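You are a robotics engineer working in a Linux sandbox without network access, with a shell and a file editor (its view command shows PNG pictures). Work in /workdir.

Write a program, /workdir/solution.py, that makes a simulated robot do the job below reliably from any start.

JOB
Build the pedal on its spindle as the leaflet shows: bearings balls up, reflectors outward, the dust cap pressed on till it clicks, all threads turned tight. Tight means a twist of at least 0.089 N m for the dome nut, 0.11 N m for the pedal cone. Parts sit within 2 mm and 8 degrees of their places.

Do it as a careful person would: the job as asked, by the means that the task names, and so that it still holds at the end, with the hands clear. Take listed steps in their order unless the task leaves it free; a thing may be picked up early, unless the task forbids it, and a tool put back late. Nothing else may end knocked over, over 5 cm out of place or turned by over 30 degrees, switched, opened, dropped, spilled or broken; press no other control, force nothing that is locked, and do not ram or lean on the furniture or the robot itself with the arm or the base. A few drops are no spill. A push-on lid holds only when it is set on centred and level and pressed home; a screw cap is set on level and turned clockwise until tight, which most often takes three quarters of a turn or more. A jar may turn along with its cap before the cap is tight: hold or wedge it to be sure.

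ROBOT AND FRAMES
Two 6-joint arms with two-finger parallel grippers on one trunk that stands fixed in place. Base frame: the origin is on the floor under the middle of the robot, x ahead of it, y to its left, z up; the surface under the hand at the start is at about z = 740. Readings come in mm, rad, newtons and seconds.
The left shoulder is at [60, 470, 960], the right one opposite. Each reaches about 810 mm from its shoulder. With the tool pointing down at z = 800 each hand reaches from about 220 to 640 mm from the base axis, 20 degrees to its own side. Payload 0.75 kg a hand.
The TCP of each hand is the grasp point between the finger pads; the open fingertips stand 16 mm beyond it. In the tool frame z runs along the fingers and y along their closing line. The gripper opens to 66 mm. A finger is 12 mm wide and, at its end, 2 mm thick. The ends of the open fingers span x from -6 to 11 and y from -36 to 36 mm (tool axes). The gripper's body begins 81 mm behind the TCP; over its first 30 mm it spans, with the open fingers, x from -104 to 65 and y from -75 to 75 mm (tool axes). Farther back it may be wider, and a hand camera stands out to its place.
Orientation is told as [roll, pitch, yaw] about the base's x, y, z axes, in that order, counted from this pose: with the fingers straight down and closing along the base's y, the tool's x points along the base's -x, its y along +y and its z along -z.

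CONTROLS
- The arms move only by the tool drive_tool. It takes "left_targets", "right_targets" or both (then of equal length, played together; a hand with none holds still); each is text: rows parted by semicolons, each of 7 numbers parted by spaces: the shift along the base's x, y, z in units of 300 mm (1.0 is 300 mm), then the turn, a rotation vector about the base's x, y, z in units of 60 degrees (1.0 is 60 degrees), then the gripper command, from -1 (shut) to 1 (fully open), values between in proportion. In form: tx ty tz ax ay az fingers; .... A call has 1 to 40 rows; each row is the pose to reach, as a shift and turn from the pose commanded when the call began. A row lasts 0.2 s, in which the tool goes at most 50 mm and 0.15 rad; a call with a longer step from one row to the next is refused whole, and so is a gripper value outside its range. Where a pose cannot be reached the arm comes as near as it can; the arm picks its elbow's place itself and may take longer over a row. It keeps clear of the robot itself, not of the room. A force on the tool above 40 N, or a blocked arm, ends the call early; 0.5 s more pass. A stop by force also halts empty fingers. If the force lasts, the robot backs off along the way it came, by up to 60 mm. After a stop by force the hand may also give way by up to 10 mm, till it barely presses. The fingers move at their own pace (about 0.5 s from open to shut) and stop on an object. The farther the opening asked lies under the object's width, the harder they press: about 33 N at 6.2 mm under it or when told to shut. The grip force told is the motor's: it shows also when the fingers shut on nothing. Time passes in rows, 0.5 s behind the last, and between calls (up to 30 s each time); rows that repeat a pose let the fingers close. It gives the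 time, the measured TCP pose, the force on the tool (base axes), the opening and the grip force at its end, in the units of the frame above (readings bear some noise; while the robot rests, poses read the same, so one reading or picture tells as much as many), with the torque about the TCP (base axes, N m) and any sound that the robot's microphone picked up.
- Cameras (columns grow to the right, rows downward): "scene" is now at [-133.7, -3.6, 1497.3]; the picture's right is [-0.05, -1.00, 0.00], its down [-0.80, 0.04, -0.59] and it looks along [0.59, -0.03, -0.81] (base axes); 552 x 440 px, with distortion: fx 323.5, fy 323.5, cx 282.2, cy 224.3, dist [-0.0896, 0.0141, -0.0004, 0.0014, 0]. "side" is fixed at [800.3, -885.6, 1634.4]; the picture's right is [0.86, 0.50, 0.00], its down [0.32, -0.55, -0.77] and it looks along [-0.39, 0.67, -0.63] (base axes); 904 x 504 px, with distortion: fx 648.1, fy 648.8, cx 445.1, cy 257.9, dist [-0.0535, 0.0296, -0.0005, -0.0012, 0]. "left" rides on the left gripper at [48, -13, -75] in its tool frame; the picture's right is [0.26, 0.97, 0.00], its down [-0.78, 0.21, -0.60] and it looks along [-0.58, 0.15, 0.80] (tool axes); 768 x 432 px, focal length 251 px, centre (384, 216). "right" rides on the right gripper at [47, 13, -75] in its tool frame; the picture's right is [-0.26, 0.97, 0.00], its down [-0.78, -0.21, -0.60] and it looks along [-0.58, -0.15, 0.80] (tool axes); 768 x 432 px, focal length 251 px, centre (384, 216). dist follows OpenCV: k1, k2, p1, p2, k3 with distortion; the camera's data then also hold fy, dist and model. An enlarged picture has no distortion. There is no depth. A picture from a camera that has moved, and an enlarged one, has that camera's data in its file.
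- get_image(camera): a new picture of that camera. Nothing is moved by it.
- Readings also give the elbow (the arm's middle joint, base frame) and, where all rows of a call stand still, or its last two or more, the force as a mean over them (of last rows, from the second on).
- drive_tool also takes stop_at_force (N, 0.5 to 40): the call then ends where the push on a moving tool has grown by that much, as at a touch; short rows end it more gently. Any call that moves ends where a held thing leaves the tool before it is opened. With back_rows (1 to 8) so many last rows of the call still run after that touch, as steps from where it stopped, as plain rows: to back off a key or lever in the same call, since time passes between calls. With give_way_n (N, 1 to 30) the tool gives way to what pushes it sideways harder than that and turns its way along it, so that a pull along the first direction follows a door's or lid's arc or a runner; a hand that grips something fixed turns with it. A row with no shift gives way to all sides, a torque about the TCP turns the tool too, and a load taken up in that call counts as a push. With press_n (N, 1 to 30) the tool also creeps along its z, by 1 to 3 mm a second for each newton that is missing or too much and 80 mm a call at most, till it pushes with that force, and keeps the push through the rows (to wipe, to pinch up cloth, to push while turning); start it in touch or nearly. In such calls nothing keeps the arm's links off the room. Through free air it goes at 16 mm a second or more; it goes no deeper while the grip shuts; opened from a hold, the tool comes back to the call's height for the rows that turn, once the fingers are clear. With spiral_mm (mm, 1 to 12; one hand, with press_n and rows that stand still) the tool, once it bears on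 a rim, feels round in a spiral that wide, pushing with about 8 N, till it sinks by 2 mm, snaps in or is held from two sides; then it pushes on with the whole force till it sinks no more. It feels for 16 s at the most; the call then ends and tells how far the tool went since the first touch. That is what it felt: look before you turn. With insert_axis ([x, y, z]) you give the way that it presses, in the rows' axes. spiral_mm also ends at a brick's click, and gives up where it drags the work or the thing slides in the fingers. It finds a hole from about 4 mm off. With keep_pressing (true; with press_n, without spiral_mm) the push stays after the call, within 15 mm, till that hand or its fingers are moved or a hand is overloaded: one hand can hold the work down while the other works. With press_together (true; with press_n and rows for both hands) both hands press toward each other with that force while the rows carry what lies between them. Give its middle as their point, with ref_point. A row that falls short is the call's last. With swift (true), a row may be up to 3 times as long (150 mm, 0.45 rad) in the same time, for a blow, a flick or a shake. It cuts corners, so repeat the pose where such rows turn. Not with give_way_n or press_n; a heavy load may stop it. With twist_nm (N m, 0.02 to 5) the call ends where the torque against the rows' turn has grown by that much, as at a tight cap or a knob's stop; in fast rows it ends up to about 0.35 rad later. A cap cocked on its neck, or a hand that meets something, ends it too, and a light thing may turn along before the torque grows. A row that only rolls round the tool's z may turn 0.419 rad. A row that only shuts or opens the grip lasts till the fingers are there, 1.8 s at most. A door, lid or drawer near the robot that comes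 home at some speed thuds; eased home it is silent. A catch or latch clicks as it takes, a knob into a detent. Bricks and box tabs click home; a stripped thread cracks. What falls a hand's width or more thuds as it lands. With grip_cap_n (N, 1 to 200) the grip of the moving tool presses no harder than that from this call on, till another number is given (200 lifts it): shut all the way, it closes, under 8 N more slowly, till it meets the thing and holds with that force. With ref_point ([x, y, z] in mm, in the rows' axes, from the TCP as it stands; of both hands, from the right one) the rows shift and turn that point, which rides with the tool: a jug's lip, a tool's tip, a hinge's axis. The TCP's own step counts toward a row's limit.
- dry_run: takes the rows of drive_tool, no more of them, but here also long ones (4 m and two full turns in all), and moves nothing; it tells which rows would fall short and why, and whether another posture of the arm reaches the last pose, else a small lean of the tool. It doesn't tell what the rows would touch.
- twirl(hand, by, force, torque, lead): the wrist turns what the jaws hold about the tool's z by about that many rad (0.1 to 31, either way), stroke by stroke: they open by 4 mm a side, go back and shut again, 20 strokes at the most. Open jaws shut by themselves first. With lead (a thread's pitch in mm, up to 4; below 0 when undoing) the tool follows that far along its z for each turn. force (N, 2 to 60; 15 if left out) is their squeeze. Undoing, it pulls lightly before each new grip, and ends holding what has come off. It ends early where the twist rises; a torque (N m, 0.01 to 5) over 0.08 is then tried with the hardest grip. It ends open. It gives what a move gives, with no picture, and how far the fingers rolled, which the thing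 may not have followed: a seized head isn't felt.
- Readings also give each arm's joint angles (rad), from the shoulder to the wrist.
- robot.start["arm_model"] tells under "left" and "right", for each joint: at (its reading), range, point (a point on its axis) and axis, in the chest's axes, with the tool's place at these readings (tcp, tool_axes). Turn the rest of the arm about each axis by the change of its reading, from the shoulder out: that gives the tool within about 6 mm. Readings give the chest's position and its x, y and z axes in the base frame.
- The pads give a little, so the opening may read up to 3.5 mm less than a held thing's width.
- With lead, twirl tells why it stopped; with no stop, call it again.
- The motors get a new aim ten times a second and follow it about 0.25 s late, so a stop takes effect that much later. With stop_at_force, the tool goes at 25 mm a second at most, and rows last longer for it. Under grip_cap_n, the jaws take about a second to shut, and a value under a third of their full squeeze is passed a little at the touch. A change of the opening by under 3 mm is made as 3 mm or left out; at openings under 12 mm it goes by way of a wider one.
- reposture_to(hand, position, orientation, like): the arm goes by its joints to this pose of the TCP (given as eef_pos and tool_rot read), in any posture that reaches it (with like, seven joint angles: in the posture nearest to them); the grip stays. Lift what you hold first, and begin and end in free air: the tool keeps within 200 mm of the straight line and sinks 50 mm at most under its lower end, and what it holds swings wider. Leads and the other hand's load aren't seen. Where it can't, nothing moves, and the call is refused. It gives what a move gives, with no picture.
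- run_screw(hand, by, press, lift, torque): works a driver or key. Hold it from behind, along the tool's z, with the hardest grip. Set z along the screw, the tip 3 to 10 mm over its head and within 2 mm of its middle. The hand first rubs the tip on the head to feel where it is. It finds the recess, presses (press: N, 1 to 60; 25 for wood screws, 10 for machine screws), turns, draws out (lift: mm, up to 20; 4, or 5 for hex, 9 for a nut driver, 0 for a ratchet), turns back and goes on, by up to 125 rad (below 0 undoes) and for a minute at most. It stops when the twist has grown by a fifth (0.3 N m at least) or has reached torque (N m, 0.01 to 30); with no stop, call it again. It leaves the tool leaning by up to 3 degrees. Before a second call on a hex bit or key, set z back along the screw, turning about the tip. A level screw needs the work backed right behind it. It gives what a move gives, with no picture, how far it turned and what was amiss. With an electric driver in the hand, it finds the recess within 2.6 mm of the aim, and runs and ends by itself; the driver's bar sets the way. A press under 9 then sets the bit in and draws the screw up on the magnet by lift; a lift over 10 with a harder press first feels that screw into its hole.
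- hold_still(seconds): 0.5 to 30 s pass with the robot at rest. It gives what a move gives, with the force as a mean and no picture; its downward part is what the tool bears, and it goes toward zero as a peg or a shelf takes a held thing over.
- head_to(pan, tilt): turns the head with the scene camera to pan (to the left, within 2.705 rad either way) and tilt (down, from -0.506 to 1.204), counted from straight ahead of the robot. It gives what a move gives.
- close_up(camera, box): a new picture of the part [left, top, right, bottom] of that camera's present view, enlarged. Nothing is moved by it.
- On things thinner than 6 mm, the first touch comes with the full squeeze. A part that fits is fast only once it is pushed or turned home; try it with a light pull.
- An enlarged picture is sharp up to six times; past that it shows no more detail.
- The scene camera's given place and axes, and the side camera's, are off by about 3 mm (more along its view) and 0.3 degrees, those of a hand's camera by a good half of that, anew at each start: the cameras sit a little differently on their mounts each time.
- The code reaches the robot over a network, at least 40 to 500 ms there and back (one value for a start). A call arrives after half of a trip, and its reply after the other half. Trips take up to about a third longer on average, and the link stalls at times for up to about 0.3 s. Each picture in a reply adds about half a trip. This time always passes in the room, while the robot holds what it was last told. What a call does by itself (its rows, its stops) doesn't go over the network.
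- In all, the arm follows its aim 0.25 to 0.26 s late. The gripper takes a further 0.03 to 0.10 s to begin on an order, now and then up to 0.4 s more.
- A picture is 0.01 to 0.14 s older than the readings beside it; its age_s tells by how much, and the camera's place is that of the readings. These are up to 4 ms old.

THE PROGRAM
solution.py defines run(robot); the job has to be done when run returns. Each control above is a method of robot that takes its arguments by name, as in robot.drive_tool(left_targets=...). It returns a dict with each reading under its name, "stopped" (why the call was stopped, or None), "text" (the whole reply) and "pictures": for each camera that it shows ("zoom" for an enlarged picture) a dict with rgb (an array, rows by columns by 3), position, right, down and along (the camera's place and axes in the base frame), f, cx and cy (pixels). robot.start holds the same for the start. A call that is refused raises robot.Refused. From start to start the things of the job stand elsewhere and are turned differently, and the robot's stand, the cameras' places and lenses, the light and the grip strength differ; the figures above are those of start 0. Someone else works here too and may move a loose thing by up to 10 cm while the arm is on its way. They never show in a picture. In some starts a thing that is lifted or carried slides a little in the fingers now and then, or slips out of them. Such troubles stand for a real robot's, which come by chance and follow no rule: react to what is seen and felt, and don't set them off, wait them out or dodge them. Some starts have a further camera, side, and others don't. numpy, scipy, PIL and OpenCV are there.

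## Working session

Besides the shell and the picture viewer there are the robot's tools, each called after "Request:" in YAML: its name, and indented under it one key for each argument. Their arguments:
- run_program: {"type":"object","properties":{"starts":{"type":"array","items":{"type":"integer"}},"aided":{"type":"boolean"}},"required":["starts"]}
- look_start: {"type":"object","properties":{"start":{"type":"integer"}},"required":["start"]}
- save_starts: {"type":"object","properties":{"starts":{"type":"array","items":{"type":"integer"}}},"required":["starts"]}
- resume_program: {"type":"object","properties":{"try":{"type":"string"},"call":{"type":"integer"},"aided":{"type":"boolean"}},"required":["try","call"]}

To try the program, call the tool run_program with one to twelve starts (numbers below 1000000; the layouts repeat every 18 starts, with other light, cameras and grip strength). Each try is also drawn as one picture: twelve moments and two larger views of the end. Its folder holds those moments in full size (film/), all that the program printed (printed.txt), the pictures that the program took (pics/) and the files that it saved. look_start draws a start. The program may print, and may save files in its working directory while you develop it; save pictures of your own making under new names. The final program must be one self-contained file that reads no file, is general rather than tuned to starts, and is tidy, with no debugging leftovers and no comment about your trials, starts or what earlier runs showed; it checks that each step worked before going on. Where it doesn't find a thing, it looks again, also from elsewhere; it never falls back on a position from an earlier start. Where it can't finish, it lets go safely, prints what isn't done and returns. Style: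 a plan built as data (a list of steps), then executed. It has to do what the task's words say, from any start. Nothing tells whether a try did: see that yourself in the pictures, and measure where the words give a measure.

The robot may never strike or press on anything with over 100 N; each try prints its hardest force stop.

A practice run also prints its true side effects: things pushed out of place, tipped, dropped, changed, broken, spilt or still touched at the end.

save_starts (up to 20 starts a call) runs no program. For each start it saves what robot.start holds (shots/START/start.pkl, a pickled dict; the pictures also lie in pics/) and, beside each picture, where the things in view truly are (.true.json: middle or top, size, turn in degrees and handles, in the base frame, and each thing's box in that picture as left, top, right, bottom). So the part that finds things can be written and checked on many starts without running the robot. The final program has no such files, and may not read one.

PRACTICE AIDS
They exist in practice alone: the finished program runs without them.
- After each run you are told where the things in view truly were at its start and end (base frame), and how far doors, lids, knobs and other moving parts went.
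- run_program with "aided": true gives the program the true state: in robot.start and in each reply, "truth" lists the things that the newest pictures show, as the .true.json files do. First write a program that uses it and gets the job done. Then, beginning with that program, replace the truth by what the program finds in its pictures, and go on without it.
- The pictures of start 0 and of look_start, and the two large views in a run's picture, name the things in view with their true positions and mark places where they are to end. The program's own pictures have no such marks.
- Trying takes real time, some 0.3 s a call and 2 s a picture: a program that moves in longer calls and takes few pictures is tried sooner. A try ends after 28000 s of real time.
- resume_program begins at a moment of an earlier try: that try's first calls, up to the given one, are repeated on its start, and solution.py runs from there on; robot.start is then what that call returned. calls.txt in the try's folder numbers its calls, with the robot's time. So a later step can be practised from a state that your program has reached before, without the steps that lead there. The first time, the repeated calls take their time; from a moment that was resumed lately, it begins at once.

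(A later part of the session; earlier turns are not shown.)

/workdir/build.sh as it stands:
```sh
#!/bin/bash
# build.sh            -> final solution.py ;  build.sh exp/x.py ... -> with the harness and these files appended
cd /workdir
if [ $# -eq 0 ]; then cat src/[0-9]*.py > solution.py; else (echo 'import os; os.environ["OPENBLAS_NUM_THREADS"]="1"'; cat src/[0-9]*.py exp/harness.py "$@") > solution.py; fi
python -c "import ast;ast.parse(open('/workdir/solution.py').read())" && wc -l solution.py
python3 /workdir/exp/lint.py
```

```bash
cd /workdir && ./build.sh && cat src/70_skills.py src/80_plan.py
```

```text
2661 solution.py
# ---------------------------------------------------------------- handling things

ATTEMPTS = 7
CRUISE = TABLE + 170      # at this height the fingers pass over all the parts and the spindle


class Worker:
    """Carries out one step of the plan, looking as it goes. It finds both arms parked and leaves them so."""

    def __init__(self, bench, step):
        self.bench, self.step = bench, step
        self.arm, self.move = bench.arms[0], None

    def work(self):
        raise NotImplementedError

    def carry_out(self):
        """Does the work, starting over after each mishap. Tells whether it got done."""
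        mishaps = (Trouble, self.bench.robot.Refused, ValueError)
        for attempt in range(ATTEMPTS):
            try:
                if attempt:
                    self.recover(attempt)
                self.work()
                self.park()
                return True
            except mishaps as mishap:
                print(f"{self.step.title}: {mishap}")
        for action in (self.unload, self.park):
            with suppress(*mishaps):
                action()
        return False

    def unload(self):
        self.release()

    def recover(self, attempt):
        self.unload()
        self.park()
        self.bench.track_landmarks()

    def travel(self, goal):
        """A quick move to the goal by the lowest way that keeps clear of everything."""
        arm, room = self.arm, Room(self.bench)
        ends, routes = (arm.hand, goal), []

        def margin(q):
            hand = arm.linkage.real(arm.linkage.forward(q))
            wanted = min(20, *(0.4 * norm(difference(hand, end) * [1, 1, 0.5, 80, 80, 80]) for end in ends))
            return min(room.gaps(hand, max(arm.gap, arm.opening), arm.load)) - wanted

        lowest = CRUISE if norm((goal - arm.hand)[:2, 3]) > 100 else min(end[2, 3] for end in ends)
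        for level, inward in itertools.product(np.r_[lowest, lowest + 20:1030:25], (0, 60)):
            vias = [shifted(end, (-inward * (end[0, 3] > 380), 0, max(0, level - end[2, 3]))) for end in ends]
            path = arm.route(*[via for via, end in zip(vias, ends) if norm(via - end) > 1], goal)
            routes.append((min(map(margin, path[:-2]), default=0), path))
            if routes[-1][0] >= 0:
                break
        expect(arm.follow(max(routes, key=lambda route: route[0])[1]))

    def withdraw(self, distance):
        expect(self.arm.glide(self.arm.hand @ pose((0, 0, -distance)), 9))

    def park(self):
        arm = self.arm
        if not arm.load and Room(self.bench).gaps(arm.hand, arm.gap)[0] < 6:
            self.withdraw(30)
        if norm(arm.hand - arm.home) > 60:
            self.travel(arm.home)
        arm.go_home()

    def use(self, arm):
        if arm is not self.arm and norm(self.arm.hand - self.arm.home) > 60:
            self.park()
        if arm is not self.arm or norm(arm.hand - arm.home) < 60:
            arm.go_home()       # a stop of the other arm may have shifted its aim
        self.arm = arm

    def scout(self, part):
        """Looks for a part from straight above with the hands' cameras, first where it was last."""
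        bench = self.bench
        areas = [np.array([x, y, TABLE]) for x, y in (part.place[:2], *itertools.product((290, 440, 590), range(-480, 481, 160)))]
        for middle in sorted(areas, key=lambda area: norm(area - part.place)):
            views = [(arm, pose(middle + 290 * UP, tool_axes(azimuth, 0.15)) @ inverse(arm.mount))
                     for arm in bench.arms for azimuth in np.arange(24) * WHOLE / 24]
            arm, hand = min(views, key=lambda view: view[0].linkage.strain(view[1]))
            if arm.linkage.strain(hand) < np.inf and min(Room(bench).gaps(hand, FULL_OPENING)) > 20:
                self.use(arm)
                arm.opening = FULL_OPENING
                self.travel(hand)
                body = bench.match(part, bench.look(arm, bench.landmark_near(middle), middle + box(210, 220, 0), 0))
                if body.support > FOUND:
                    return part.adopt(body)
        raise Trouble(f"the {part.name} was not found")

    def approach(self, part, plan):
        """Brings a hand before the part, and plans anew until the part lies as the plan took it to."""
        for _ in range(4):
            self.move, planned, inverted = plan(), part.corners, part.inverted
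            self.use(self.move.arm)
            self.arm.opening = self.move.opening + 12
            self.travel(part.pose @ self.move.hold @ pose((0, 0, -65)))
            self.bench.study(self.arm, part, afresh=True)
            moved = max(2 * KDTree(planned).query(part.corners)[0].max(), norm(planned - part.corners, axis=1).max())
            if moved < 8 and part.inverted == inverted:
                return
        raise Trouble(f"the {part.name} could not be made out")

    def grasp(self, part):
        arm, move = self.arm, self.move
        arm.opening = move.opening
        for back, across, up, tilt in ((20, 1.5, 4, 2), (0, 0.8, 1.3 - move.grip.depth / 4, 1.2)):
            expect(arm.glide(part.pose @ move.hold @ pose((0, 0, -back - 2)), 10))
            self.bench.study(arm, part, afresh=False)
            arm.settle(part.pose @ move.hold @ pose((0, 0, -back)), across=across, up=up, tilt=tilt)
        low = Room(self.bench).sunk(raised(part.pose @ move.hold, -0.8), move.opening)
        if low:     # it is taken with the fingertips on the ground, and lightly, or it would pop out of them
            arm.dip((0, 0, FINGER_TIP), 1.6)
        part.handled = True
        arm.set_fingers(move.grip.width - (3.5 if low and not part.kind.period else part.kind.squeeze))
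        if not self.gripping or arm.gap > move.grip.width + 1.5:
            raise Trouble(f"the fingers missed the {part.name}")

    @property
    def gripping(self):
        """Whether the part keeps the fingers apart; they may have slackened without losing it."""
        return self.arm.gap > max(1.5, self.move.grip.width - (3.5 if self.arm.read("gripper_force") > 3 else 1.5))

    def pick(self, part, lift):
        self.grasp(part)
        arm, pinch = self.arm, pose(self.move.grip.point, self.move.hold[:3, :3])
        held = inverse(arm.hand) @ part.pose @ pinch
        held = pose(held[:3, 3] * (1, 0, 1), swung(held, 1, (0, 1, 0))[:3, :3]) @ inverse(pinch)
        arm.part, arm.load = part, part.moved(held)
        expect(arm.glide(raised(arm.hand, lift), 5))
        self.check_load(afresh=True)

    def check_load(self, sight=None, afresh=False):
        """Finds how the part sits between the fingers. It may slide and tip, but a large change must show clearly."""
        arm, load, grip = self.arm, self.arm.load, self.move.grip
        if not self.gripping:
            raise Trouble(f"the {load.name} left the fingers")
        view = Sight([sight.pictures[-1] if sight else arm.picture(carry(arm.hand, load.surroundings(8)))], arm.mount)
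        screens = fingers_at(arm.gap) + [body.moved(inverse(arm.hand) @ body.pose) for body in (self.bench.jig, *self.bench.fitted)]
        tip, proof = (0.6, 0.2) if grip.point[2] > 20 else (3, 0.1)
        play = doubt_at(np.diag([1.0, 0.25, 1.0, tip * DEG, 3 * DEG, DEG]) ** 2, load.place - carry(load.pose, grip.point))
        best = load.moved(spread=play / 100)
        fit([view], [best], screens, (3,))
        for doubtful in (1, 9):
            body = load.moved(spread=doubtful * play)
            gain = settle_on(view, [body], body, screens) - best.support
            if gain > min(0.1 * norm(body.place - load.place), proof) * (not afresh):
                best = body
            if best.support > 0.5:
                break
        if best.support < 0.35:
            raise Trouble(f"the {load.name} does not sit right in the fingers")
        load.pose, load.support = best.pose, best.support
        if tilt_of(self.move.hold @ load.pose) > 0.4:
            raise Trouble(f"the {load.name} has swung round in the fingers")

    def release(self, opening=None):
        arm = self.arm
        if arm.part:
            arm.part.pose, arm.part.spread = arm.hand @ arm.load.pose, doubt(2, 2, 3, 3)
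        arm.part = arm.load = None
        if self.move:
            arm.set_fingers(opening or max(arm.opening, self.move.opening))

    def put_down(self):
        """Leaves the held part at the move's goal on the table."""
        arm, bench, goal, part = self.arm, self.bench, self.move.goal, self.arm.part
        self.travel(raised(goal @ inverse(arm.load.pose), 25))
        bench.look(arm, bench.landmark_near(goal[:3, 3]), needed=0)
        with suppress(Trouble):
            self.check_load()
        arm.settle(raised(goal @ inverse(arm.load.pose), 12), across=3, up=2, tilt=1.2)
        expect(arm.glide(raised(goal, 2) @ inverse(arm.load.pose), 3, free=False))
        arm.dip(arm.load.place, (arm.hand @ arm.load.pose - goal)[2, 3] + 1)
        self.release()
        part.pose = bench.ground.rested(part.shape, part.kind.settled(goal[:3, :3]), part.middle[None])[0]
        part.spread, part.perches = doubt(5, 0, 0, 5 * bool(part.kind.period or part.lying)), []
        part.note_ends(part.inverted)
        self.withdraw(65)
        bench.study(arm, part, afresh=True)


class Surveyor(Worker):
    """Finds the things on the table."""

    def work(self):
        self.bench.survey()

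    def recover(self, attempt):
        self.park()


class Hauler(Worker):
    """Slides the jig along the table, by its collar, to where the arms work well on it."""

    def work(self):
        for _ in range(6):
            move = Planner(self.bench, self.bench.jig).towing()
            if not move:
                break
            self.tow(move)

    def tow(self, move):
        jig = self.bench.jig
        self.approach(jig, lambda: move)
        self.grasp(jig)
        arm = self.arm
        start, hold = arm.hand, inverse(jig.pose) @ arm.hand
        for _ in range(2):
            way = (move.goal @ hold - arm.hand)[:3, 3] * (1, 1, 0)
            if norm(way) > 8 and arm.gap > move.grip.width - 1:
                goal = pose([*(arm.hand[:2, 3] + unit(way)[:2] * min(50, norm(way))), start[2, 3]], start[:3, :3])
                arm.glide(goal, 9, free=False, push=10 * unit(way) + 4 * UP)
        self.release()
        moved = arm.hand @ inverse(hold)
        jig.pose = upright(*moved[:2, 3], TABLE, yaw_of(moved))
        self.withdraw(100)
        self.park()
        self.bench.track_landmarks()


# ---------------------------------------------------------------- fitting parts

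HARDEST_PUSH = 32.0     # N
STROKE_END = 2.6        # the wrist turns threads between this angle and its opposite


def likeliest_hole(misses):
    """Where a hole most likely lies from where it was seen, given the places at which a part did not go in."""
    places = np.mgrid[-10:11, -10:11, 0:1].reshape(3, -1).T / 5

    def nearness(spot, spread=0.5):
        return np.exp(-0.5 * (norm((places - spot)[:, :2], axis=1) / spread) ** 2)

    belief = nearness(0, 0.6) * np.prod([1 - 0.7 * nearness(miss) for miss in misses], axis=0)
    return max(places, key=lambda spot: belief @ nearness(spot))


class Fitter(Worker):
    """Fetches a part, slips it on and presses it home."""

    def __init__(self, bench, step):
        super().__init__(bench, step)
        loose = [part for part in bench.parts if part.kind is step.kind and part.seat is None]
        self.part = max(loose, key=lambda part: part.found)
        self.site = None        # the part's seat on the jig, turned as the hand brings it
        self.seat = None        # and where that was last seen
        self.height = None      # how far above the seat the part was left, once it is on
        self.delivery = None    # the move that took it toward the pedal, while it may be there

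    def work(self):
        if self.height is None:
            if not self.arm.load:
                self.fetch()
            self.put_on()
        if self.part.seat is None:
            self.finish()
        self.part.pose, self.part.seat = self.bench.jig.pose @ self.site, self.site

    def fetch(self):
        """Takes the part up, by way of a better place on the table if need be."""
        bench, part, step = self.bench, self.part, self.step
        for _ in range(6):
            try:
                self.approach(part, lambda: Planner(bench, part).next_move(bench.jig.pose @ step.seat, step.depth))
            except HemmedIn:
                if self.is_on(part.pose):
                    raise
                self.drag()
                continue
            if self.move.final:
                self.seat, self.site = self.move.goal, inverse(bench.jig.pose) @ self.move.goal
            self.pick(part, 30 + step.depth * self.is_on(part.pose))
            if self.move.final:
                self.delivery = self.move
                return
            self.put_down()
        raise Trouble(f"the {part.name} could not be taken as it must go on")

    def drag(self):
        """Draws the part away from what hems it in, unless a close look shows that it can be taken after all."""
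        bench, part, step = self.bench, self.part, self.step
        self.approach(part, lambda: Planner(bench, part).dragging())
        with suppress(HemmedIn):
            Planner(bench, part).next_move(bench.jig.pose @ step.seat, step.depth)
            return
        arm, hand, way = self.arm, part.pose @ self.move.hold, (self.move.goal - part.pose)[:3, 3] * (1, 1, 0)
        part.handled, part.perches = True, []
        expect(arm.glide(raised(hand, 6), 10, opening=self.move.grip.width))
        arm.settle(raised(hand, 4), across=1.5, up=2, tilt=3)
        for goal in (hand, shifted(hand, way)):
            expect(arm.glide(goal, 3, free=False, push=-4 * UP))
        self.withdraw(65)
        part.pose, part.spread = shifted(part.pose, 0.8 * way), doubt(6, 2, 3, 15)
        bench.study(arm, part, afresh=True)

    def is_on(self, frame, above=0.0):
        """Whether the part, at this pose, is on its spindle, stud or slot."""
        offset = (frame - self.bench.jig.pose @ self.step.seat)[:3, 3]
        return norm(offset[:2]) < 3 and -3 < offset[2] < self.step.depth + above

    @property
    def carrying(self):
        """Whether the part is in the fingers and can be taken away, being at most just started on its way down."""
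        start = 0 if self.part.kind.threaded else 6
        return bool(self.arm.load) and self.gripping and not self.is_on(self.arm.hand @ self.arm.load.pose, -start)

    def unload(self):
        if not self.carrying:
            return self.release()
        self.delivery, self.move = None, Planner(self.bench, self.part).putting_away(replace(self.move, hold=inverse(self.arm.load.pose)))
        self.put_down()

    def recover(self, attempt):
        """Gets the hand clear, with the part if that may do, and finds out where things are."""
        bench, part = self.bench, self.part
        if not (self.carrying and self.move.final and attempt % 2):
< truncated lines 324-383 >
... break
        return (arm.swung_up(arm.hand, arm.load.place, spot[2] - self.offset[2]) @ arm.load.pose - self.seat)[:3, 3]

    def lowest(self):
        """How near to its seat the held part can be taken before the hand meets something."""
        hand, room = self.seat @ inverse(self.arm.load.pose), Room(self.bench)
        for level in np.arange(0, 22, 0.5):
            fingers, gripper = room.gaps(raised(hand, level), self.move.grip.width)
            if fingers > 0.3 and gripper > 5:
                break
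        return level

    def backs_off(self):
        """Lifts the held part a little, and tells whether it came; a tight fit does not."""
        start = self.arm.hand
        expect(self.arm.glide(raised(start, 6), free=False))
        return (self.arm.hand - start)[2, 3] > 2.5

    def pass_gate(self, gate):
        """Takes the held part down past an edge on which it could catch. Tells whether the hand can go on with it."""
        arm, height, misses = self.arm, gate.z - self.step.z, []
        centres_itself = gate is not self.step.gates[0] and self.part.kind.tries
        while len(misses) < (centres_itself or 10) and self.steerable:
            headed = self.line_up(likeliest_hole(misses) + height * UP, gate.aim)
            if self.lowest() > height:
                return False
            arm.dip(arm.load.place, self.offset[2] - height + min(4.5, height))
            self.inspect()
            aside, past = norm(self.offset[:2]), height - self.offset[2]
            if aside < 1.8 and self.part.kind.threaded or aside < 2.5 and past > max(2.2, 1.3 + aside):
                return True
            misses.append(headed)
            if len(misses) == centres_itself or not self.backs_off():
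                return False
        if centres_itself:
            return False
        raise Trouble(f"the {self.part.name} would not go on")

    def descend(self, level):
        """Lowers the held part, in stages too short to strip it from the fingers. Tells whether it got this low."""
        arm, stuck = self.arm, 0
        for _ in range(25):
            if self.offset[2] < level + 1.2 or stuck > 1:
                break
            stage = max(self.offset[2] - 11, level - 0.7)
            expect(arm.glide(raised(self.seat, stage) @ inverse(arm.load.pose), 4, free=False, push=-1.5 * UP))
            if self.offset[2] > stage + 5:
                stuck = 0 if self.backs_off() else stuck + 1
                self.inspect()
            elif stage < level:
                break
        return self.offset[2] < level + 5

    def engage(self):
        """Brings the held part over its place and past the gates. Tells whether the hand can go on with it."""
        step = self.step
        self.travel(raised(self.bench.jig.pose @ self.site, step.depth + 22) @ inverse(self.arm.load.pose))
        self.inspect()
        for gate in step.gates:
            level = gate.z - step.z + 7
            if gate is not step.gates[0] and self.offset[2] > level + 6:
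                if not self.descend(level):
                    return False
                self.inspect()
            if not self.pass_gate(gate):
                return False
        return True

    def put_on(self):
        if self.engage() and not self.part.kind.tight:
            self.descend(self.lowest())
        self.height = max(self.offset[2], 0)
        self.release()

    def push_down(self, goal):
        """Takes the hand straight down to the goal, pushing the harder the more it is held up, and firmly at last."""
        arm, force, stalls = self.arm, 0.0, 0
        for _ in range(50):
            height = (arm.hand - goal)[2, 3]
            stage = max(height - min(9, HARDEST_PUSH + 4 - force), -1)
            arm.glide(raised(goal, stage), 4, free=False, push=-min(force + 6 * (height < 1), HARDEST_PUSH) * UP)
            reached = (arm.hand - goal)[2, 3]
            stalls = stalls + 1 if force == HARDEST_PUSH and reached > height - 0.3 else 0
            if self.pressed(height) or stalls == 2:
                return
            force = np.clip(force + np.clip(0.7 * (reached - stage - 0.5), -5, 5) + 2 * (stage < 0), 0, HARDEST_PUSH)

    def pressed(self, height):
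        return height < 1

    def tamp(self):
        """Presses the part home with the fingertips, and tells how far short of that they stayed."""
        move = Planner(self.bench, self.part).tamping(self.seat, self.arm)
        goal, tip = move.goal @ move.hold, carry(inverse(move.hold), move.grip.point)
        self.use(move.arm)
        arm = self.arm
        arm.opening = move.opening + 6
        if norm(arm.miss(goal, tip) * [1, 1, 0, 30, 30, 30]) > 5:
            self.travel(raised(goal, self.height + 25))
            self.bench.look(arm, self.bench.jig)
        expect(arm.glide(raised(goal, self.height + 5)))
        self.bench.look(arm, self.bench.jig, around(carry(arm.hand, tip), 25))
        arm.settle(raised(goal, self.height + 5), tip, across=0.7, up=2)
        arm.set_fingers(move.grip.width)
        self.push_down(goal)
        short = max(0, -arm.miss(goal, tip)[2])
        expect(arm.glide(raised(arm.hand, 6), free=False, opening=move.opening + 12))
        self.withdraw(20)
        return short

    def unseated(self, height):
        """Looks how far the part is from its seat; it may have stayed this high above it, and askew."""
        bench, part, fits = self.bench, self.part, []
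        part.pose, askew = raised(self.seat, height / 2), np.clip(30 / part.shape.bounds[0][2], 2, 14)
        sight = bench.look(self.arm, bench.jig, part.surroundings(10 + height / 2))
        starts = [(level, np.zeros(3)) for level in np.arange(0, height + 1.5, 3)]
        starts += [(height - 3, 0.7 * heading(yaw)) for yaw in CLOCK[::2] if askew == 14 and height > 3]
        for level, tilt in starts:
            part.pose = raised(self.seat, level) @ pose(axes=turn(tilt))
            body = bench.refit(sight, part, doubt(0.5, 1.5, askew if level else 2, 4), 4 if part.kind is NUT else 1)
            if body.support > 0.5 and sight.likeness(body, bench.bodies(part)) > (0.45 if level else 0.3):
                fits.append((body.support + 0.07 * (not level) - 0.1 * norm(tilt), body))
        part.pose = self.seat
        if not fits:
            return np.inf
        part.adopt(max(fits, key=lambda entry: entry[0])[1])
        miss = difference(part.pose, self.seat)
        return norm(miss[:5] * [0.6, 0.6, 1 if miss[2] > 0 else 0.5, 12, 12])

    def finish(self):
        if self.height < self.part.kind.drop + 8 and not self.part.kind.tight:
            self.withdraw(25)
            if self.unseated(self.height) < 1.3 and self.pressed(0):
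                return
        for _ in range(3):
            felt, seen = self.tamp(), self.unseated(3)
            if (2 * felt + seen) / 3 < 1.5:
                return
            if seen == np.inf:
                break
            self.height = felt
        raise Trouble(f"the {self.part.name} is not in its seat")


class Snapper(Fitter):
    """Fits a part that clicks when it is home."""

    def put_on(self):
        for arm in self.bench.arms:
            arm.sounds = ""
        super().put_on()

    def pressed(self, height):
        return any(sound in arm.sounds for arm in self.bench.arms for sound in ("snap", "click"))

    def finish(self):
        super().finish()
        if not self.pressed(0):
            print(f"{self.step.title}: it is in its seat and was pressed hard, but no click was heard")


class Screwer(Fitter):
    """Fits a threaded part and turns it tight. One whose ends look alike may take only the other way up."""

    turns = 0.0         # that the part has been given
    taken_at = None     # the hand's reading when it last took the part

    @property
    def loose(self):
        """An opening in which the fingers turn freely about the part."""
        return 2 * self.part.kind.radius + 5.5

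    @property
    def holds_fast(self):
        """Whether the part sits squarely in the fingers and is not working its way out of them."""
        arm = self.arm
        return bool(arm.load) and abs(arm.gap + 1 - self.move.grip.width) < 1.3 and norm((arm.told - self.taken_at)[:2, 3]) < 2.2

    def put_on(self):
        self.engage()
        self.height = self.offset[2]

    def regrip(self):
        """Lets the part go, turns the wrist back and takes the part again."""
        arm, bench, part, centred = self.arm, self.bench, self.part, self.arm.hand
        hold = pose(self.move.grip.point, self.move.hold[:3, :3]) @ inverse(pose(PAD_AXIS))
        self.release(self.loose)
        if norm((centred - self.seat)[:2, 3]) > 2.8:
            self.withdraw(18)
        else:
            arm.settle(raised(centred, 0.5), across=1.5, up=2, tilt=2)
        expect(arm.roll(-SIXTH * ((arm.q[5] + STROKE_END + 0.1) // SIXTH)))
        for _ in range(2):
            part.pose = upright(*self.seat[:2, 3], part.place[2], yaw_of(part.pose))
            seen = bench.refit(bench.look(arm, bench.jig, part.surroundings(10)), part, doubt(0.7, 1, 1, 5), 3)
            if seen.support < FOUND:
                raise Trouble(f"the {part.name} came off its thread")
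            alike = (upright(*seen.place, yaw_of(seen.pose) + yaw) for yaw in np.arange(0, WHOLE, part.kind.period or DEG))
            part.pose = min(alike, key=lambda frame: norm((frame @ hold - arm.hand)[:3, :3]))
            hand = part.pose @ hold
            if (arm.hand - hand)[2, 3] < 9:
                break
            expect(arm.glide(raised(hand, 6)))
        arm.settle(hand, across=0.6, up=0.7)
        arm.set_fingers(self.move.grip.width - (4 if part.kind.period else 9))
        arm.part, arm.load = part, part.moved(inverse(arm.hand) @ part.pose)

    def stroke(self):
        """Turns the held part as far as the wrist goes, slowly and firmly near its seat. Tells whether it met resistance."""
        arm, start, resisted = self.arm, self.arm.q[5], False
        pace, limit, opening = (0.04, 0.12, 0) if self.offset[2] < 2 else (0.3, 0.07, arm.opening)
        arm.set_fingers(opening, bearing=6)
        while arm.q[5] < STROKE_END - 0.1 and self.holds_fast and not resisted:
            angle = min(STROKE_END - arm.q[5], 21.5 * pace)
            resisted = arm.roll(angle, pace, THREAD_PITCH * angle / WHOLE, twist_nm=limit) or arm.twist > limit + 0.07
        self.turns += (arm.q[5] - start) / WHOLE
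        return resisted

    def tighten(self):
        """Turns on in small steps with the hardest grip, and tells whether the wrist then bears the step's twist."""
        arm, felt = self.arm, [0.1]
        arm.set_fingers(0, bearing=6)
        while len(felt) < 15 and self.holds_fast:
            arm.roll(np.clip(0.2 * (self.step.twist - felt[-1]), 0.012, 0.035))
            felt.append(arm.twist)
            if np.mean(felt[-2:]) > self.step.twist:
                return True
        return False

    def turn_home(self):
        """Turns the part until it has borne the twist in two grips running. Tells whether it did."""
        self.turns, borne = 0.0, 0
        for _ in range(28):
            self.taken_at = self.arm.told
            if self.holds_fast:
                borne = borne + 1 if (borne or self.stroke()) and self.offset[2] < 3 and self.tighten() else 0
            if borne == 2 or self.turns > self.step.turns + 1.7 and not borne:
                break
            self.regrip()
        return borne == 2

    def take_off(self):
        """Lifts off a part that found no thread, and leaves it on the table to be turned over."""
        self.regrip()
        expect(self.arm.glide(raised(self.arm.hand, 25), 3, free=False))
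        self.inspect()
        self.part.inverted = self.carrying
        self.unload()

    def finish(self):
        part = self.part
        if not self.turn_home():
            if part.kind.reversible and self.offset[2] < 3:
                self.take_off()
            raise Trouble(f"the {part.name} would not turn tight")
        self.release(self.loose)
        self.withdraw(25)
        if self.unseated(0) > 1.8:
            raise Trouble(f"the {part.name} is not in its seat")


# ---------------------------------------------------------------- the plan

@dataclass
class Gate:
    """An edge that a part must pass on its way down."""
    z: float                # above the table
    aim: float              # how near the part must be aimed there


@dataclass
class Step:
    title: str
    worker: type
    kind: Kind = None       # the part that is fitted
    x: float = 0.0          # its seat on the jig: along it,
    z: float = 0.0          # and above the table
    gates: tuple = ()
    guide: Kind = JIG       # what it goes on
    turns: float = 0.0      # of its thread
    twist: float = 0.0      # N m at the wrist, which include the wrist's friction and that of the hand's side load

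    @property
    def depth(self):
        return self.gates[0].z - self.z

    @property
    def seat(self):
        return upright(self.x, 0, self.z, HALF * (self.x < 0))


SPINDLE, SHOULDER, LIPS = Gate(129.0, 0.6), Gate(114.0, 0.3), Gate(46.7, 0.5)
STUD, SLOT, CUP = Gate(122.6, 0.4), Gate(110.3, 0.3), Gate(119.0, 0.3)
PLAN = [
    Step("find the parts", Surveyor),
    Step("bring the jig within reach", Hauler),
    Step("fit the seal", Fitter, SEAL, 0, 34.3, (SPINDLE, SHOULDER)),
    Step("fit the inner bearing", Fitter, BEARING, 0, 36.9, (SPINDLE, SHOULDER)),
    Step("fit the studded plate", Fitter, STUDDED_PLATE, 0, 42.0, (SPINDLE, SHOULDER, LIPS)),
    Step("fit the barrel", Fitter, BARREL, 0, 45.0, (SPINDLE, SHOULDER)),
    Step("fit the first tread block", Fitter, BLOCK, 32.0, 45.0, (STUD,), STUDDED_PLATE),
    Step("fit the second tread block", Fitter, BLOCK, -32.0, 45.0, (STUD,), STUDDED_PLATE),
    Step("fit the first reflector", Fitter, REFLECTOR, 41.3, 51.0, (SLOT,), BLOCK),
    Step("fit the second reflector", Fitter, REFLECTOR, -41.3, 51.0, (SLOT,), BLOCK),
    Step("fit the outer plate", Fitter, OUTER_PLATE, 0, 111.0, (SPINDLE, STUD), STUDDED_PLATE),
    Step("fit the first washer", Fitter, WASHER, 32.0, 114.0, (STUD,), OUTER_PLATE),
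    Step("fit the second washer", Fitter, WASHER, -32.0, 114.0, (STUD,), OUTER_PLATE),
    Step("screw on the first dome nut", Screwer, NUT, 32.0, 115.6, (STUD,), OUTER_PLATE, 6.5, 0.28),
    Step("screw on the second dome nut", Screwer, NUT, -32.0, 115.6, (STUD,), OUTER_PLATE, 6.5, 0.28),
    Step("fit the outer bearing", Fitter, BEARING, 0, 114.9, (SPINDLE, CUP)),
    Step("screw on the cone", Screwer, CONE, 0, 120.1, (SPINDLE,), JIG, 4.2, 0.28),
    Step("press on the dust cap", Snapper, CAP, 0, 114.8, (SPINDLE,)),
]


def run(robot):
    bench = Bench(robot)
    for count, step in enumerate(PLAN):
        if not step.worker(bench, step).carry_out():
            print("Not done: " + "; ".join(left.title for left in PLAN[count:]))
            return
    print("The pedal is built.")
```

```bash
cd /workdir && cat src/60_planning.py
```

```text
# ---------------------------------------------------------------- planning moves

PLAY = 8.0      # the fingers open this much wider than a part
PAD_AXIS = (0.5, 0, 12.5)      # where the pads hold a part that the wrist is to turn
PAD_CORNERS = np.array([(-2, 0, FINGER_TIP), (9, 0, FINGER_TIP)])
CLOCK = np.arange(12) * WHOLE / 12
UPRIGHT_REACH = 560.0       # from a shoulder to where a hand that points down works well on the pedal


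class HemmedIn(Trouble):
    """A part lies where no hand can take it."""


class Room:
    """Tells how near a hand comes to the things about it."""

    def __init__(self, bench, *without):
        self.ground, self.bodies = bench.ground, bench.bodies(*without)
        self.clouds = [body.cloud for body in self.bodies]
        self.boxes = np.array([(cloud.min(0), cloud.max(0)) for cloud in self.clouds])

    def gap(self, mover, enough):
        corners = mover.corners
        gap = min(enough, corners[:, 2].min() - TABLE)
        low, high = corners.min(0) - gap, corners.max(0) + gap
        for k in np.flatnonzero(np.all((self.boxes[:, 0] < high) & (self.boxes[:, 1] > low), axis=1)):
            near = self.clouds[k][np.all((self.clouds[k] > low) & (self.clouds[k] < high), axis=1)]
            gap = min(gap, self.bodies[k].gap(corners).min(), mover.gap(near).min(initial=gap))
        return gap

    def gaps(self, hand, opening, load=None):
        """How far the fingers with their load, and the rest of the gripper, keep from everything."""
        riders = fingers_at(opening) + ([load] if load else [])
        return min(self.gap(body.moved(hand @ body.pose), 25) for body in riders), self.gap(Body(GRIPPER, hand), 30)

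    def sunk(self, hand, opening):
        """How far the hand must rise for its fingertips to clear the ground as they shut."""
        halves = opening / 2 + 2, (opening - PLAY) / 2
        tips = carry(hand, np.vstack([PAD_CORNERS + (0, side * half, 0) for half in halves for side in FINGERS]))
        return max(0, (self.ground.height(tips) + 0.4 - tips[:, 2]).max())


@dataclass(eq=False)
class Move:
    """An arm takes a part and brings it to a goal."""
    grip: Grip
    hold: np.ndarray            # the hand in the part's axes
    pitch: float                # of the fingers against the part's axis
    arm: Arm = None
    goal: np.ndarray = None
    cost: float = 0.0
    final: bool = False         # whether the goal is on the pedal

    @property
    def opening(self):
        return self.grip.width + PLAY


@cache
def holds(kind):
    """The moves, as yet without arm or goal, in which the hand itself clears the part."""
    found = []
    for grip, pitch in itertools.product(kind.grips, np.arange(-100, 101, 5 if kind.period == HALF else 10) * DEG):
        pad = PAD_AXIS if kind.threaded and not pitch else (3.5 + 3 * np.sin(2 * pitch), 0, 12.5)
        for yaw in grip.phase + np.arange(0, WHOLE - 0.01, grip.period or 15 * DEG):
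            hold = pose(grip.point, tool_axes(yaw, pitch) @ rx(grip.cant)) @ inverse(pose(pad))
            cloud = carry(inverse(hold), kind.shape.cloud)
            if GRIPPER.gap(cloud).min() > 3 and all(finger.gap(cloud).min() > 1.5 for finger in fingers_at(grip.width + PLAY)):
                found.append(Move(grip, hold, pitch))
    return found


def slant(hand):
    """A cost for a hand that leans, above all with its camera low."""
    return 2.5 * np.arccos(min(1, -hand[2, 2])) ** 2 + 2 * min(0, hand[2, 0]) ** 2


def cheapest(moves, risk):
    """The move whose cost and risk are least together, or None. Risks take time to reckon."""
    best = None
    for move in sorted(moves, key=lambda option: option.cost):
        if move.cost >= (best.cost - 0.3 if best else np.inf):
            break
        move.cost += risk(move)
        if move.cost < (best.cost if best else np.inf):
            best = move
    return best


class Planner:
    """Chooses the arm, the hold and the goal for one part."""

    def __init__(self, bench, part):
        self.bench, self.part, self.kind, self.room = bench, part, part.kind, Room(bench, part)
        self.known = {}

    def remembered(self, function, hand, *more):
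        key = (function, np.int32(np.round(hand * 20)).tobytes(), more)
            self.known[key] = function(hand, *more)

    def effort(self, arm, hand):
        return self.remembered(arm.linkage.strain, hand) + slant(hand)

    def risk(self, hands, opening):
        """A cost for the tightest of these poses. A fingertip may just touch what is under it."""
        worst = 0
        for hand in hands:
            fingers, gripper = self.remembered(self.room.gaps, raised(hand, 2), opening)
            if fingers < 0.8 or gripper < 5:
                return np.inf
            worst = max(worst, 5 * np.exp(-fingers / 0.8) * (fingers < 2.3) + 6 * np.exp(-gripper / 6))
        wider = self.remembered(self.room.gaps, raised(hands[0], 2), opening + 5)[0]
        return worst + 0.4 * max(0, 2 - wider)

    def risk_on_table(self, move, frame):
        hand = frame @ move.hold
        return self.risk([hand @ pose((0, 0, -back)) for back in (0, 20, 45, 70)] + [raised(hand, 35)], move.opening)

    def blindness(self, hand, move):
        """A cost that grows as the jig, seen past the fingers and the part, tells less about where the part is."""
        lens, part = move.arm.lens, Body(self.kind.shape, hand @ inverse(move.hold))
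        sight, fingers = Sight([lens], hand @ move.arm.mount), [body.moved(hand @ body.pose) for body in fingers_at(move.grip.width)]
        points, _, normals, weights, _ = sight.samples(self.bench.jig, lens, [part, *fingers])
        rates = np.einsum("ni,nij->nj", normals, sight.pixel_rates(lens, points))
        rates = np.c_[rates, np.cross(points - part.place, rates)]
        covariance = np.linalg.inv(rates.T * weights @ rates + np.eye(6) / 1000)
        return np.clip(0.8 * (np.trace(covariance[:2, :2]) - 1), 0, 10)

    def takings(self, frame):
        """The moves, as yet without a goal, that take the part from this pose."""
        for move in holds(self.kind):
            hand = frame @ move.hold
            up = unit(hand[2, :3] * (1, 0, 1))
            rise = self.room.sunk(hand, move.opening) / (hand[2, :3] @ up) if hand[2, 2] < -0.4 else np.inf
            depths = (carry(inverse(move.hold), move.grip.point) - PAD_CORNERS) @ up - rise
            for arm in self.bench.arms if max(depths) > move.grip.depth else []:
                depth = max(depths) if self.kind.period else np.mean(depths)
                cost = self.effort(arm, hand) + move.grip.cost + 2 / np.clip(depth, 0.3, 2) - 1
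                if cost < np.inf:
                    yield replace(move, hold=move.hold @ pose(rise * up), arm=arm, cost=cost)

    def fitting(self, frame, seat, depth):
        """The best move from this pose straight on to the seat, which lies so deep under its entry."""
        period = 0 if self.kind.threaded else self.kind.period
        goals = [seat @ upright(0, 0, 0, yaw) for yaw in np.arange(0, WHOLE - 0.01, period or 30 * DEG)]
        moves = [replace(move, goal=goal, final=True, cost=move.cost + 1.5 * self.effort(move.arm, raised(goal @ move.hold, depth + 6)))
                 for move in self.takings(frame) if move.grip.fits and abs(move.pitch) < (0.01 if self.kind.threaded else 1.3) for goal in goals]
        for move in moves if self.kind.threaded else []:
            move.cost += 0.5 * (move.arm.linkage.joints(move.goal @ move.hold)[5] + 1)      # leaves room for a long first stroke

        def risk(move):
            hands = [raised(move.goal @ move.hold, height) for height in (min(depth, self.kind.drop), 8 + depth / 2, 8 + depth)]
            tightness = self.risk_on_table(move, frame) + self.risk(hands, move.opening)
            return tightness + (self.blindness(raised(hands[2], -8), move) if tightness < np.inf else 0)

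        return cheapest(moves, risk)

    def free_spots(self):
        """Places well apart where the part may be put down, those that both arms reach best first."""
        radius = self.kind.radius
        spots = np.mgrid[240:640:10, -450:450:10, TABLE:TABLE + 1].reshape(3, -1).T
        clear = KDTree(np.vstack(self.room.clouds)[:, :2]).query(spots[:, :2])[0] - radius
        spots = spots[(clear > 18) & (clear < 70) & (self.bench.foreign.query(spots)[0] > radius + 30)]
        farthest = np.max([norm(spots - arm.linkage.shoulder, axis=1) for arm in self.bench.arms], axis=0)
        chosen = []
        for spot in spots[np.argsort(farthest + 0.3 * norm(spots - self.part.place, axis=1))]:
            if all(norm(spot - other) > 25 + radius for other in chosen):
                chosen.append(spot)
                yield spot

    def put_at(self, move, spot, axes, onward):
        """The move with a goal on the table."""
        goal = self.remembered(self.resting, pose(spot, axes))
        effort = self.effort(move.arm, goal @ move.hold)
        drop = self.room.sunk(goal @ move.hold, move.opening) if effort < np.inf else 0
        return replace(move, goal=raised(goal, drop), final=False, cost=move.cost + effort + onward + 0.2 * drop)

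    def resting(self, frame):
        return self.room.ground.rested(self.kind.shape, frame[:3, :3], frame[None, :3, 3])[0]

    def standing(self, moves, onward):
        """The best of these moves with a goal at which the part is left upright; onward lists poses and their costs."""
        options = []
        for move, (frame, cost) in itertools.product(moves, onward):
            leans = (move.pitch, np.clip(move.pitch, -0.35, 0.35), move.pitch + 0.25, move.pitch - 0.25)
            for tilt in np.unique(np.clip(move.pitch - np.array(leans), -self.kind.tip, self.kind.tip)):
                axes = turn(tilt * (frame @ move.hold)[:3, 1]) @ frame[:3, :3]
                options.append(self.put_at(move, frame[:3, 3], axes, cost + 3 * abs(tilt)))
        return cheapest(options, lambda move: self.risk_on_table(move, move.goal))

    def putting_away(self, move):
        """This move, with a goal on the table."""
        spots = itertools.islice(self.free_spots(), 30)
        move = self.standing([replace(move, cost=0)], [(upright(*spot, yaw), 0) for spot in spots for yaw in CLOCK])
        if not move:
            raise Trouble(f"no place to put the {self.part.name} down was found")
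        return move

    def relays(self, deed):
        """For each spot from which the deed could be done: the poses in which the part could stand there, with their costs."""
        for spot in itertools.islice(self.free_spots(), 50):
            count = round(self.kind.period / CLOCK[1]) or 1
            sequels = [deed(self.resting(upright(*spot, yaw))) for yaw in CLOCK[:count]]
            if any(sequels):
                yield [(upright(*spot, yaw), sequel.cost + 2) for yaw, sequel in zip(CLOCK, itertools.cycle(sequels)) if sequel]

    def safe_takings(self, frame):
        """The best taking for each arm, grip and pitch."""
        groups = {}
        for move in self.takings(frame):
            groups.setdefault((move.arm, move.grip, move.pitch), []).append(move)
        return list(filter(None, (cheapest(group, lambda move: self.risk_on_table(move, frame)) for group in groups.values())))

    def tipping(self, frame):
        """The best move that stands the part on its rim where it is."""
        options = []
        for move, tilt, yaw in itertools.product(self.safe_takings(frame), (QUARTER, 82 * DEG), CLOCK):
            axes = rz(yaw) @ turn(np.copysign(tilt, move.pitch) * move.hold[:3, 1])
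            options.append(self.put_at(move, frame[:3, 3], axes, 10 * (QUARTER - tilt)))
        return cheapest(options, lambda move: self.risk_on_table(move, move.goal))

    def turning(self, frame):
        """The best move that leaves a lying part where it can be taken by its top end."""
        moves, options = self.safe_takings(frame), []
        for spot, yaw in itertools.product(itertools.islice(self.free_spots(), 8), CLOCK):
            axes = rz(yaw) @ frame[:3, :3]
            there = self.resting(pose(spot, axes))
            sequel = cheapest([move for move in self.takings(there) if abs(move.pitch) < 0.9 + self.kind.tip / 2],
                              lambda move: self.risk_on_table(move, there))
            options += [self.put_at(move, spot, axes, sequel.cost) for move in moves if sequel]
        return cheapest(options, lambda move: self.risk_on_table(move, move.goal))

    def next_move(self, seat, depth):
        """Straight on to the pedal, or over on its rim if it is inverted; unless another place serves better for that."""
        def deed(frame):
            return self.tipping(frame) if self.part.inverted else self.fitting(frame, seat, depth)

        direct = deed(self.part.pose)
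        if direct and direct.cost < 7 + 6 * self.part.inverted:
            return direct
        relay = self.standing(self.safe_takings(self.part.pose), sum(itertools.islice(self.relays(deed), 8), []))
        if not direct and not relay and self.part.lying:
            relay = self.turning(self.part.pose)
        if not direct and not relay:
            raise HemmedIn(f"no way to take the {self.part.name} was found")
        return min(filter(None, (direct, relay)), key=lambda move: move.cost)

    def dragging(self):
        """A move in which the shut fingertips bear on the part's back and draw it into the open, or within reach."""
        part, cloud, others = self.part, self.part.cloud, np.vstack(self.room.clouds)
        things = KDTree(others[others[:, 2] > cloud[:, 2].min() + 2, :2])
        top = np.r_[part.middle[:2], cloud[np.argsort(norm((cloud - part.middle)[:, :2], axis=1))[:len(cloud) // 3], 2].max()]
        grip, moves = Grip(carry(inverse(part.pose), top), 8.0, 0), []
        for way in (length * heading(yaw) for length in (24, 48) for yaw in CLOCK):
            ranges = [things.query((cloud + way * share)[:, :2])[0] for share in (0.2, 0.4, 0.7, 1)]
            reach = min(norm((top + way - arm.linkage.shoulder)[:2]) for arm in self.bench.arms)
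            gain = 10 * np.sqrt(np.minimum(ranges, 30)).mean() - 0.1 * max(0, abs(reach - 400) - 100)
            gain -= 90 * (self.bench.foreign.query(cloud + way)[0].min() < 25)
            for arm, yaw, lean in itertools.product(self.bench.arms, CLOCK, (0, 0.3, 0.6)):
                hand = pose(top, tool_axes(yaw, lean)) @ pose((-3.5, 0, -FINGER_TIP))
                cost = self.effort(arm, hand) + self.effort(arm, shifted(hand, way)) - gain
                moves.append(Move(grip, inverse(part.pose) @ hand, lean, arm, shifted(part.pose, way), cost))
        move = cheapest(moves, lambda option: self.risk([raised(frame @ option.hold, 4) for frame in (part.pose, option.goal)], grip.width))
        if not move:
            raise Trouble(f"the {part.name} cannot be reached")
        return move

    def tamping(self, seat, ready):
        """A move in which the fingertips bear on the part's top, as squarely as can be; one arm stands ready."""
        grip, moves = Grip((0, 0, self.kind.top[0]), self.kind.top[1], 0), []
        yaws = np.arange(0, WHOLE - 0.01, HALF if self.kind.period else 5 * DEG)
        for arm, pitch, yaw in itertools.product(self.bench.arms, np.arange(-30, 31, 5) * DEG, yaws):
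            hold = pose(grip.point, tool_axes(yaw, pitch))
            hold = hold @ inverse(pose((3.5 - 5 * np.clip(12 * hold[2, 0], -1, 1), 0, FINGER_TIP + 0.5)))
            turn = norm(difference(seat @ hold, arm.hand)[3:]) if arm is ready else 2
            moves.append(Move(grip, hold, pitch, arm, seat, self.effort(arm, raised(seat @ hold, 20)) + 20 * abs(pitch) + turn))
        move = cheapest(moves, lambda option: self.risk([raised(seat @ option.hold, 7)], option.opening)
                        + self.risk([raised(seat @ option.hold, 2)], grip.width))
        if not move:
            raise Trouble(f"the {self.part.name} cannot be reached")
        return move

    def towing(self):
        """A straight slide of the jig to where the arms work better on it, or None."""
        jig = self.part
        ways = np.mgrid[-250:101:10, -200:201:10, 0:1].reshape(3, -1).T.astype(float)
        studs = carry(jig.pose, [(-STUD_OFFSET, 0, 0), (STUD_OFFSET, 0, 0)]) + ways[:, None]
        left, right = (norm((studs - arm.linkage.shoulder)[..., :2], axis=2).max(1) - UPRIGHT_REACH for arm in self.bench.arms)
        shared = 4 * np.maximum(right, 0) + 1.2 * np.maximum(left, 0)
        handed_over = 4 * np.maximum(left, 0) + 0.7 * abs(right - 115) + 120
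        margins = self.bench.foreign.query(carry(jig.pose, box(94, 70, 0)) + ways[:, None])[0].min(1)
        costs = np.minimum(shared, handed_over) + 0.7 * np.maximum(38 - margins, 0) + 0.05 * norm(ways, axis=1) + 30 * ways.any(1)
        base = jig.cloud[jig.cloud[:, 2] < TABLE + 1][::2, :2]
        things = KDTree(np.vstack(self.room.clouds)[:, :2])
        at_first, takings = things.query(base)[0].min(), list(self.takings(jig.pose))
        for k in np.argsort(costs):
            way, length = ways[k], norm(ways[k])
            if not length:
                break
            stations = np.arange(length, 0, -12)
            if margins[k] > 6 and all(things.query(base + way[:2] * gone / length)[0].min() > min(12, at_first - 1 + gone / 15) for gone in stations):
                goal = shifted(jig.pose, way)
                moves = [replace(move, goal=goal, cost=move.cost + self.effort(move.arm, goal @ move.hold)
                                 - 3 * abs((goal @ move.hold)[:3, 1] @ way) / length) for move in takings]
                move = cheapest(moves, lambda option: self.risk_on_table(option, jig.pose) + self.risk_on_table(option, option.goal))
                if move:
                    return move
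        return None
```

```bash
cd /workdir && sed -n 318,386p src/70_skills.py
```

```text
    def recover(self, attempt):
        """Gets the hand clear, with the part if that may do, and finds out where things are."""
        bench, part = self.bench, self.part
        if not (self.carrying and self.move.final and attempt % 2):
            self.unload()
        self.park()
        was_on, self.height = self.height is not None, None
        bench.track_landmarks()
        if self.arm.load or part.seat is not None:
            return
        if self.delivery and self.seen_on():
            height = max(0, part.corners[:, 2].max() - carry(self.seat, part.shape.corners)[:, 2].max())
            if not was_on or height < 1.5 or part.kind.threaded or part.kind.tight:
                self.height = height
            return
        self.park()
        if not bench.seek(part, bench.glance(around(part.place, 130))) or attempt % 3 == 0:
            self.scout(part)

    def seen_on(self):
        """Goes to look whether the part has stayed on the pedal."""
        self.move, self.seat, last = self.delivery, self.bench.jig.pose @ self.site, self.part.pose
        self.use(self.move.arm)
        self.travel(raised(self.seat, self.step.depth + 25) @ self.move.hold)
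        if self.unseated(self.step.depth) == np.inf or not self.is_on(self.part.pose, 2):
            self.delivery, self.part.pose = None, last
        return bool(self.delivery)

    def inspect(self):
        """Looks at the held part and at what it goes on."""
        arm, bench = self.arm, self.bench
        held = arm.load.moved(arm.hand @ arm.load.pose)
        sight = bench.look(arm, bench.jig, np.vstack([held.surroundings(6), around(held.place - 8 * UP, 20)]))
        self.check_load(sight)
        guide, self.seat = bench.guide(self.step), bench.jig.pose @ self.site
        if guide is not bench.jig:
            nominal = bench.jig.pose @ guide.seat
            last, guide.pose = guide.pose, nominal
            seen = bench.refit(sight, guide, doubt(0.5, 0.15, 0.2, 2))
            guide.pose = seen.pose if seen.support > 0.5 else last
            self.seat = guide.pose @ inverse(nominal) @ self.seat

    @property
    def offset(self):
        """How far the held part is from its seat."""
        return (self.arm.hand @ self.arm.load.pose - self.seat)[:3, 3]

    @property
    def steerable(self):
        """Whether the wrist stays bent, and so keeps all its freedoms, with the held part upright."""
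        return self.arm.linkage.joints(raised(self.seat, self.offset[2]) @ inverse(self.arm.load.pose))[4] > 0.13

    def line_up(self, spot, aim):
        """Hovers just over a spot, told from the seat, until a look confirms the aim. Tells where it is headed."""
        arm = self.arm
        for again in range(4):
            above = arm.swung_up(shifted(self.seat, spot) @ inverse(arm.load.pose), arm.load.place, 3)
            if norm(arm.miss(above, arm.load.place)[:3]) > 4:
                expect(arm.glide(raised(above, 0.5)))
            if arm.settle(above, arm.load.place, aim * (1 + 0.3 * again), up=1.5) and again:
                break
            self.inspect()
            if self.offset[2] < spot[2] - 2.2:
                break
        return (arm.swung_up(arm.hand, arm.load.place, spot[2] - self.offset[2]) @ arm.load.pose - self.seat)[:3, 3]

    def lowest(self):
        """How near to its seat the held part can be taken before the hand meets something."""
```

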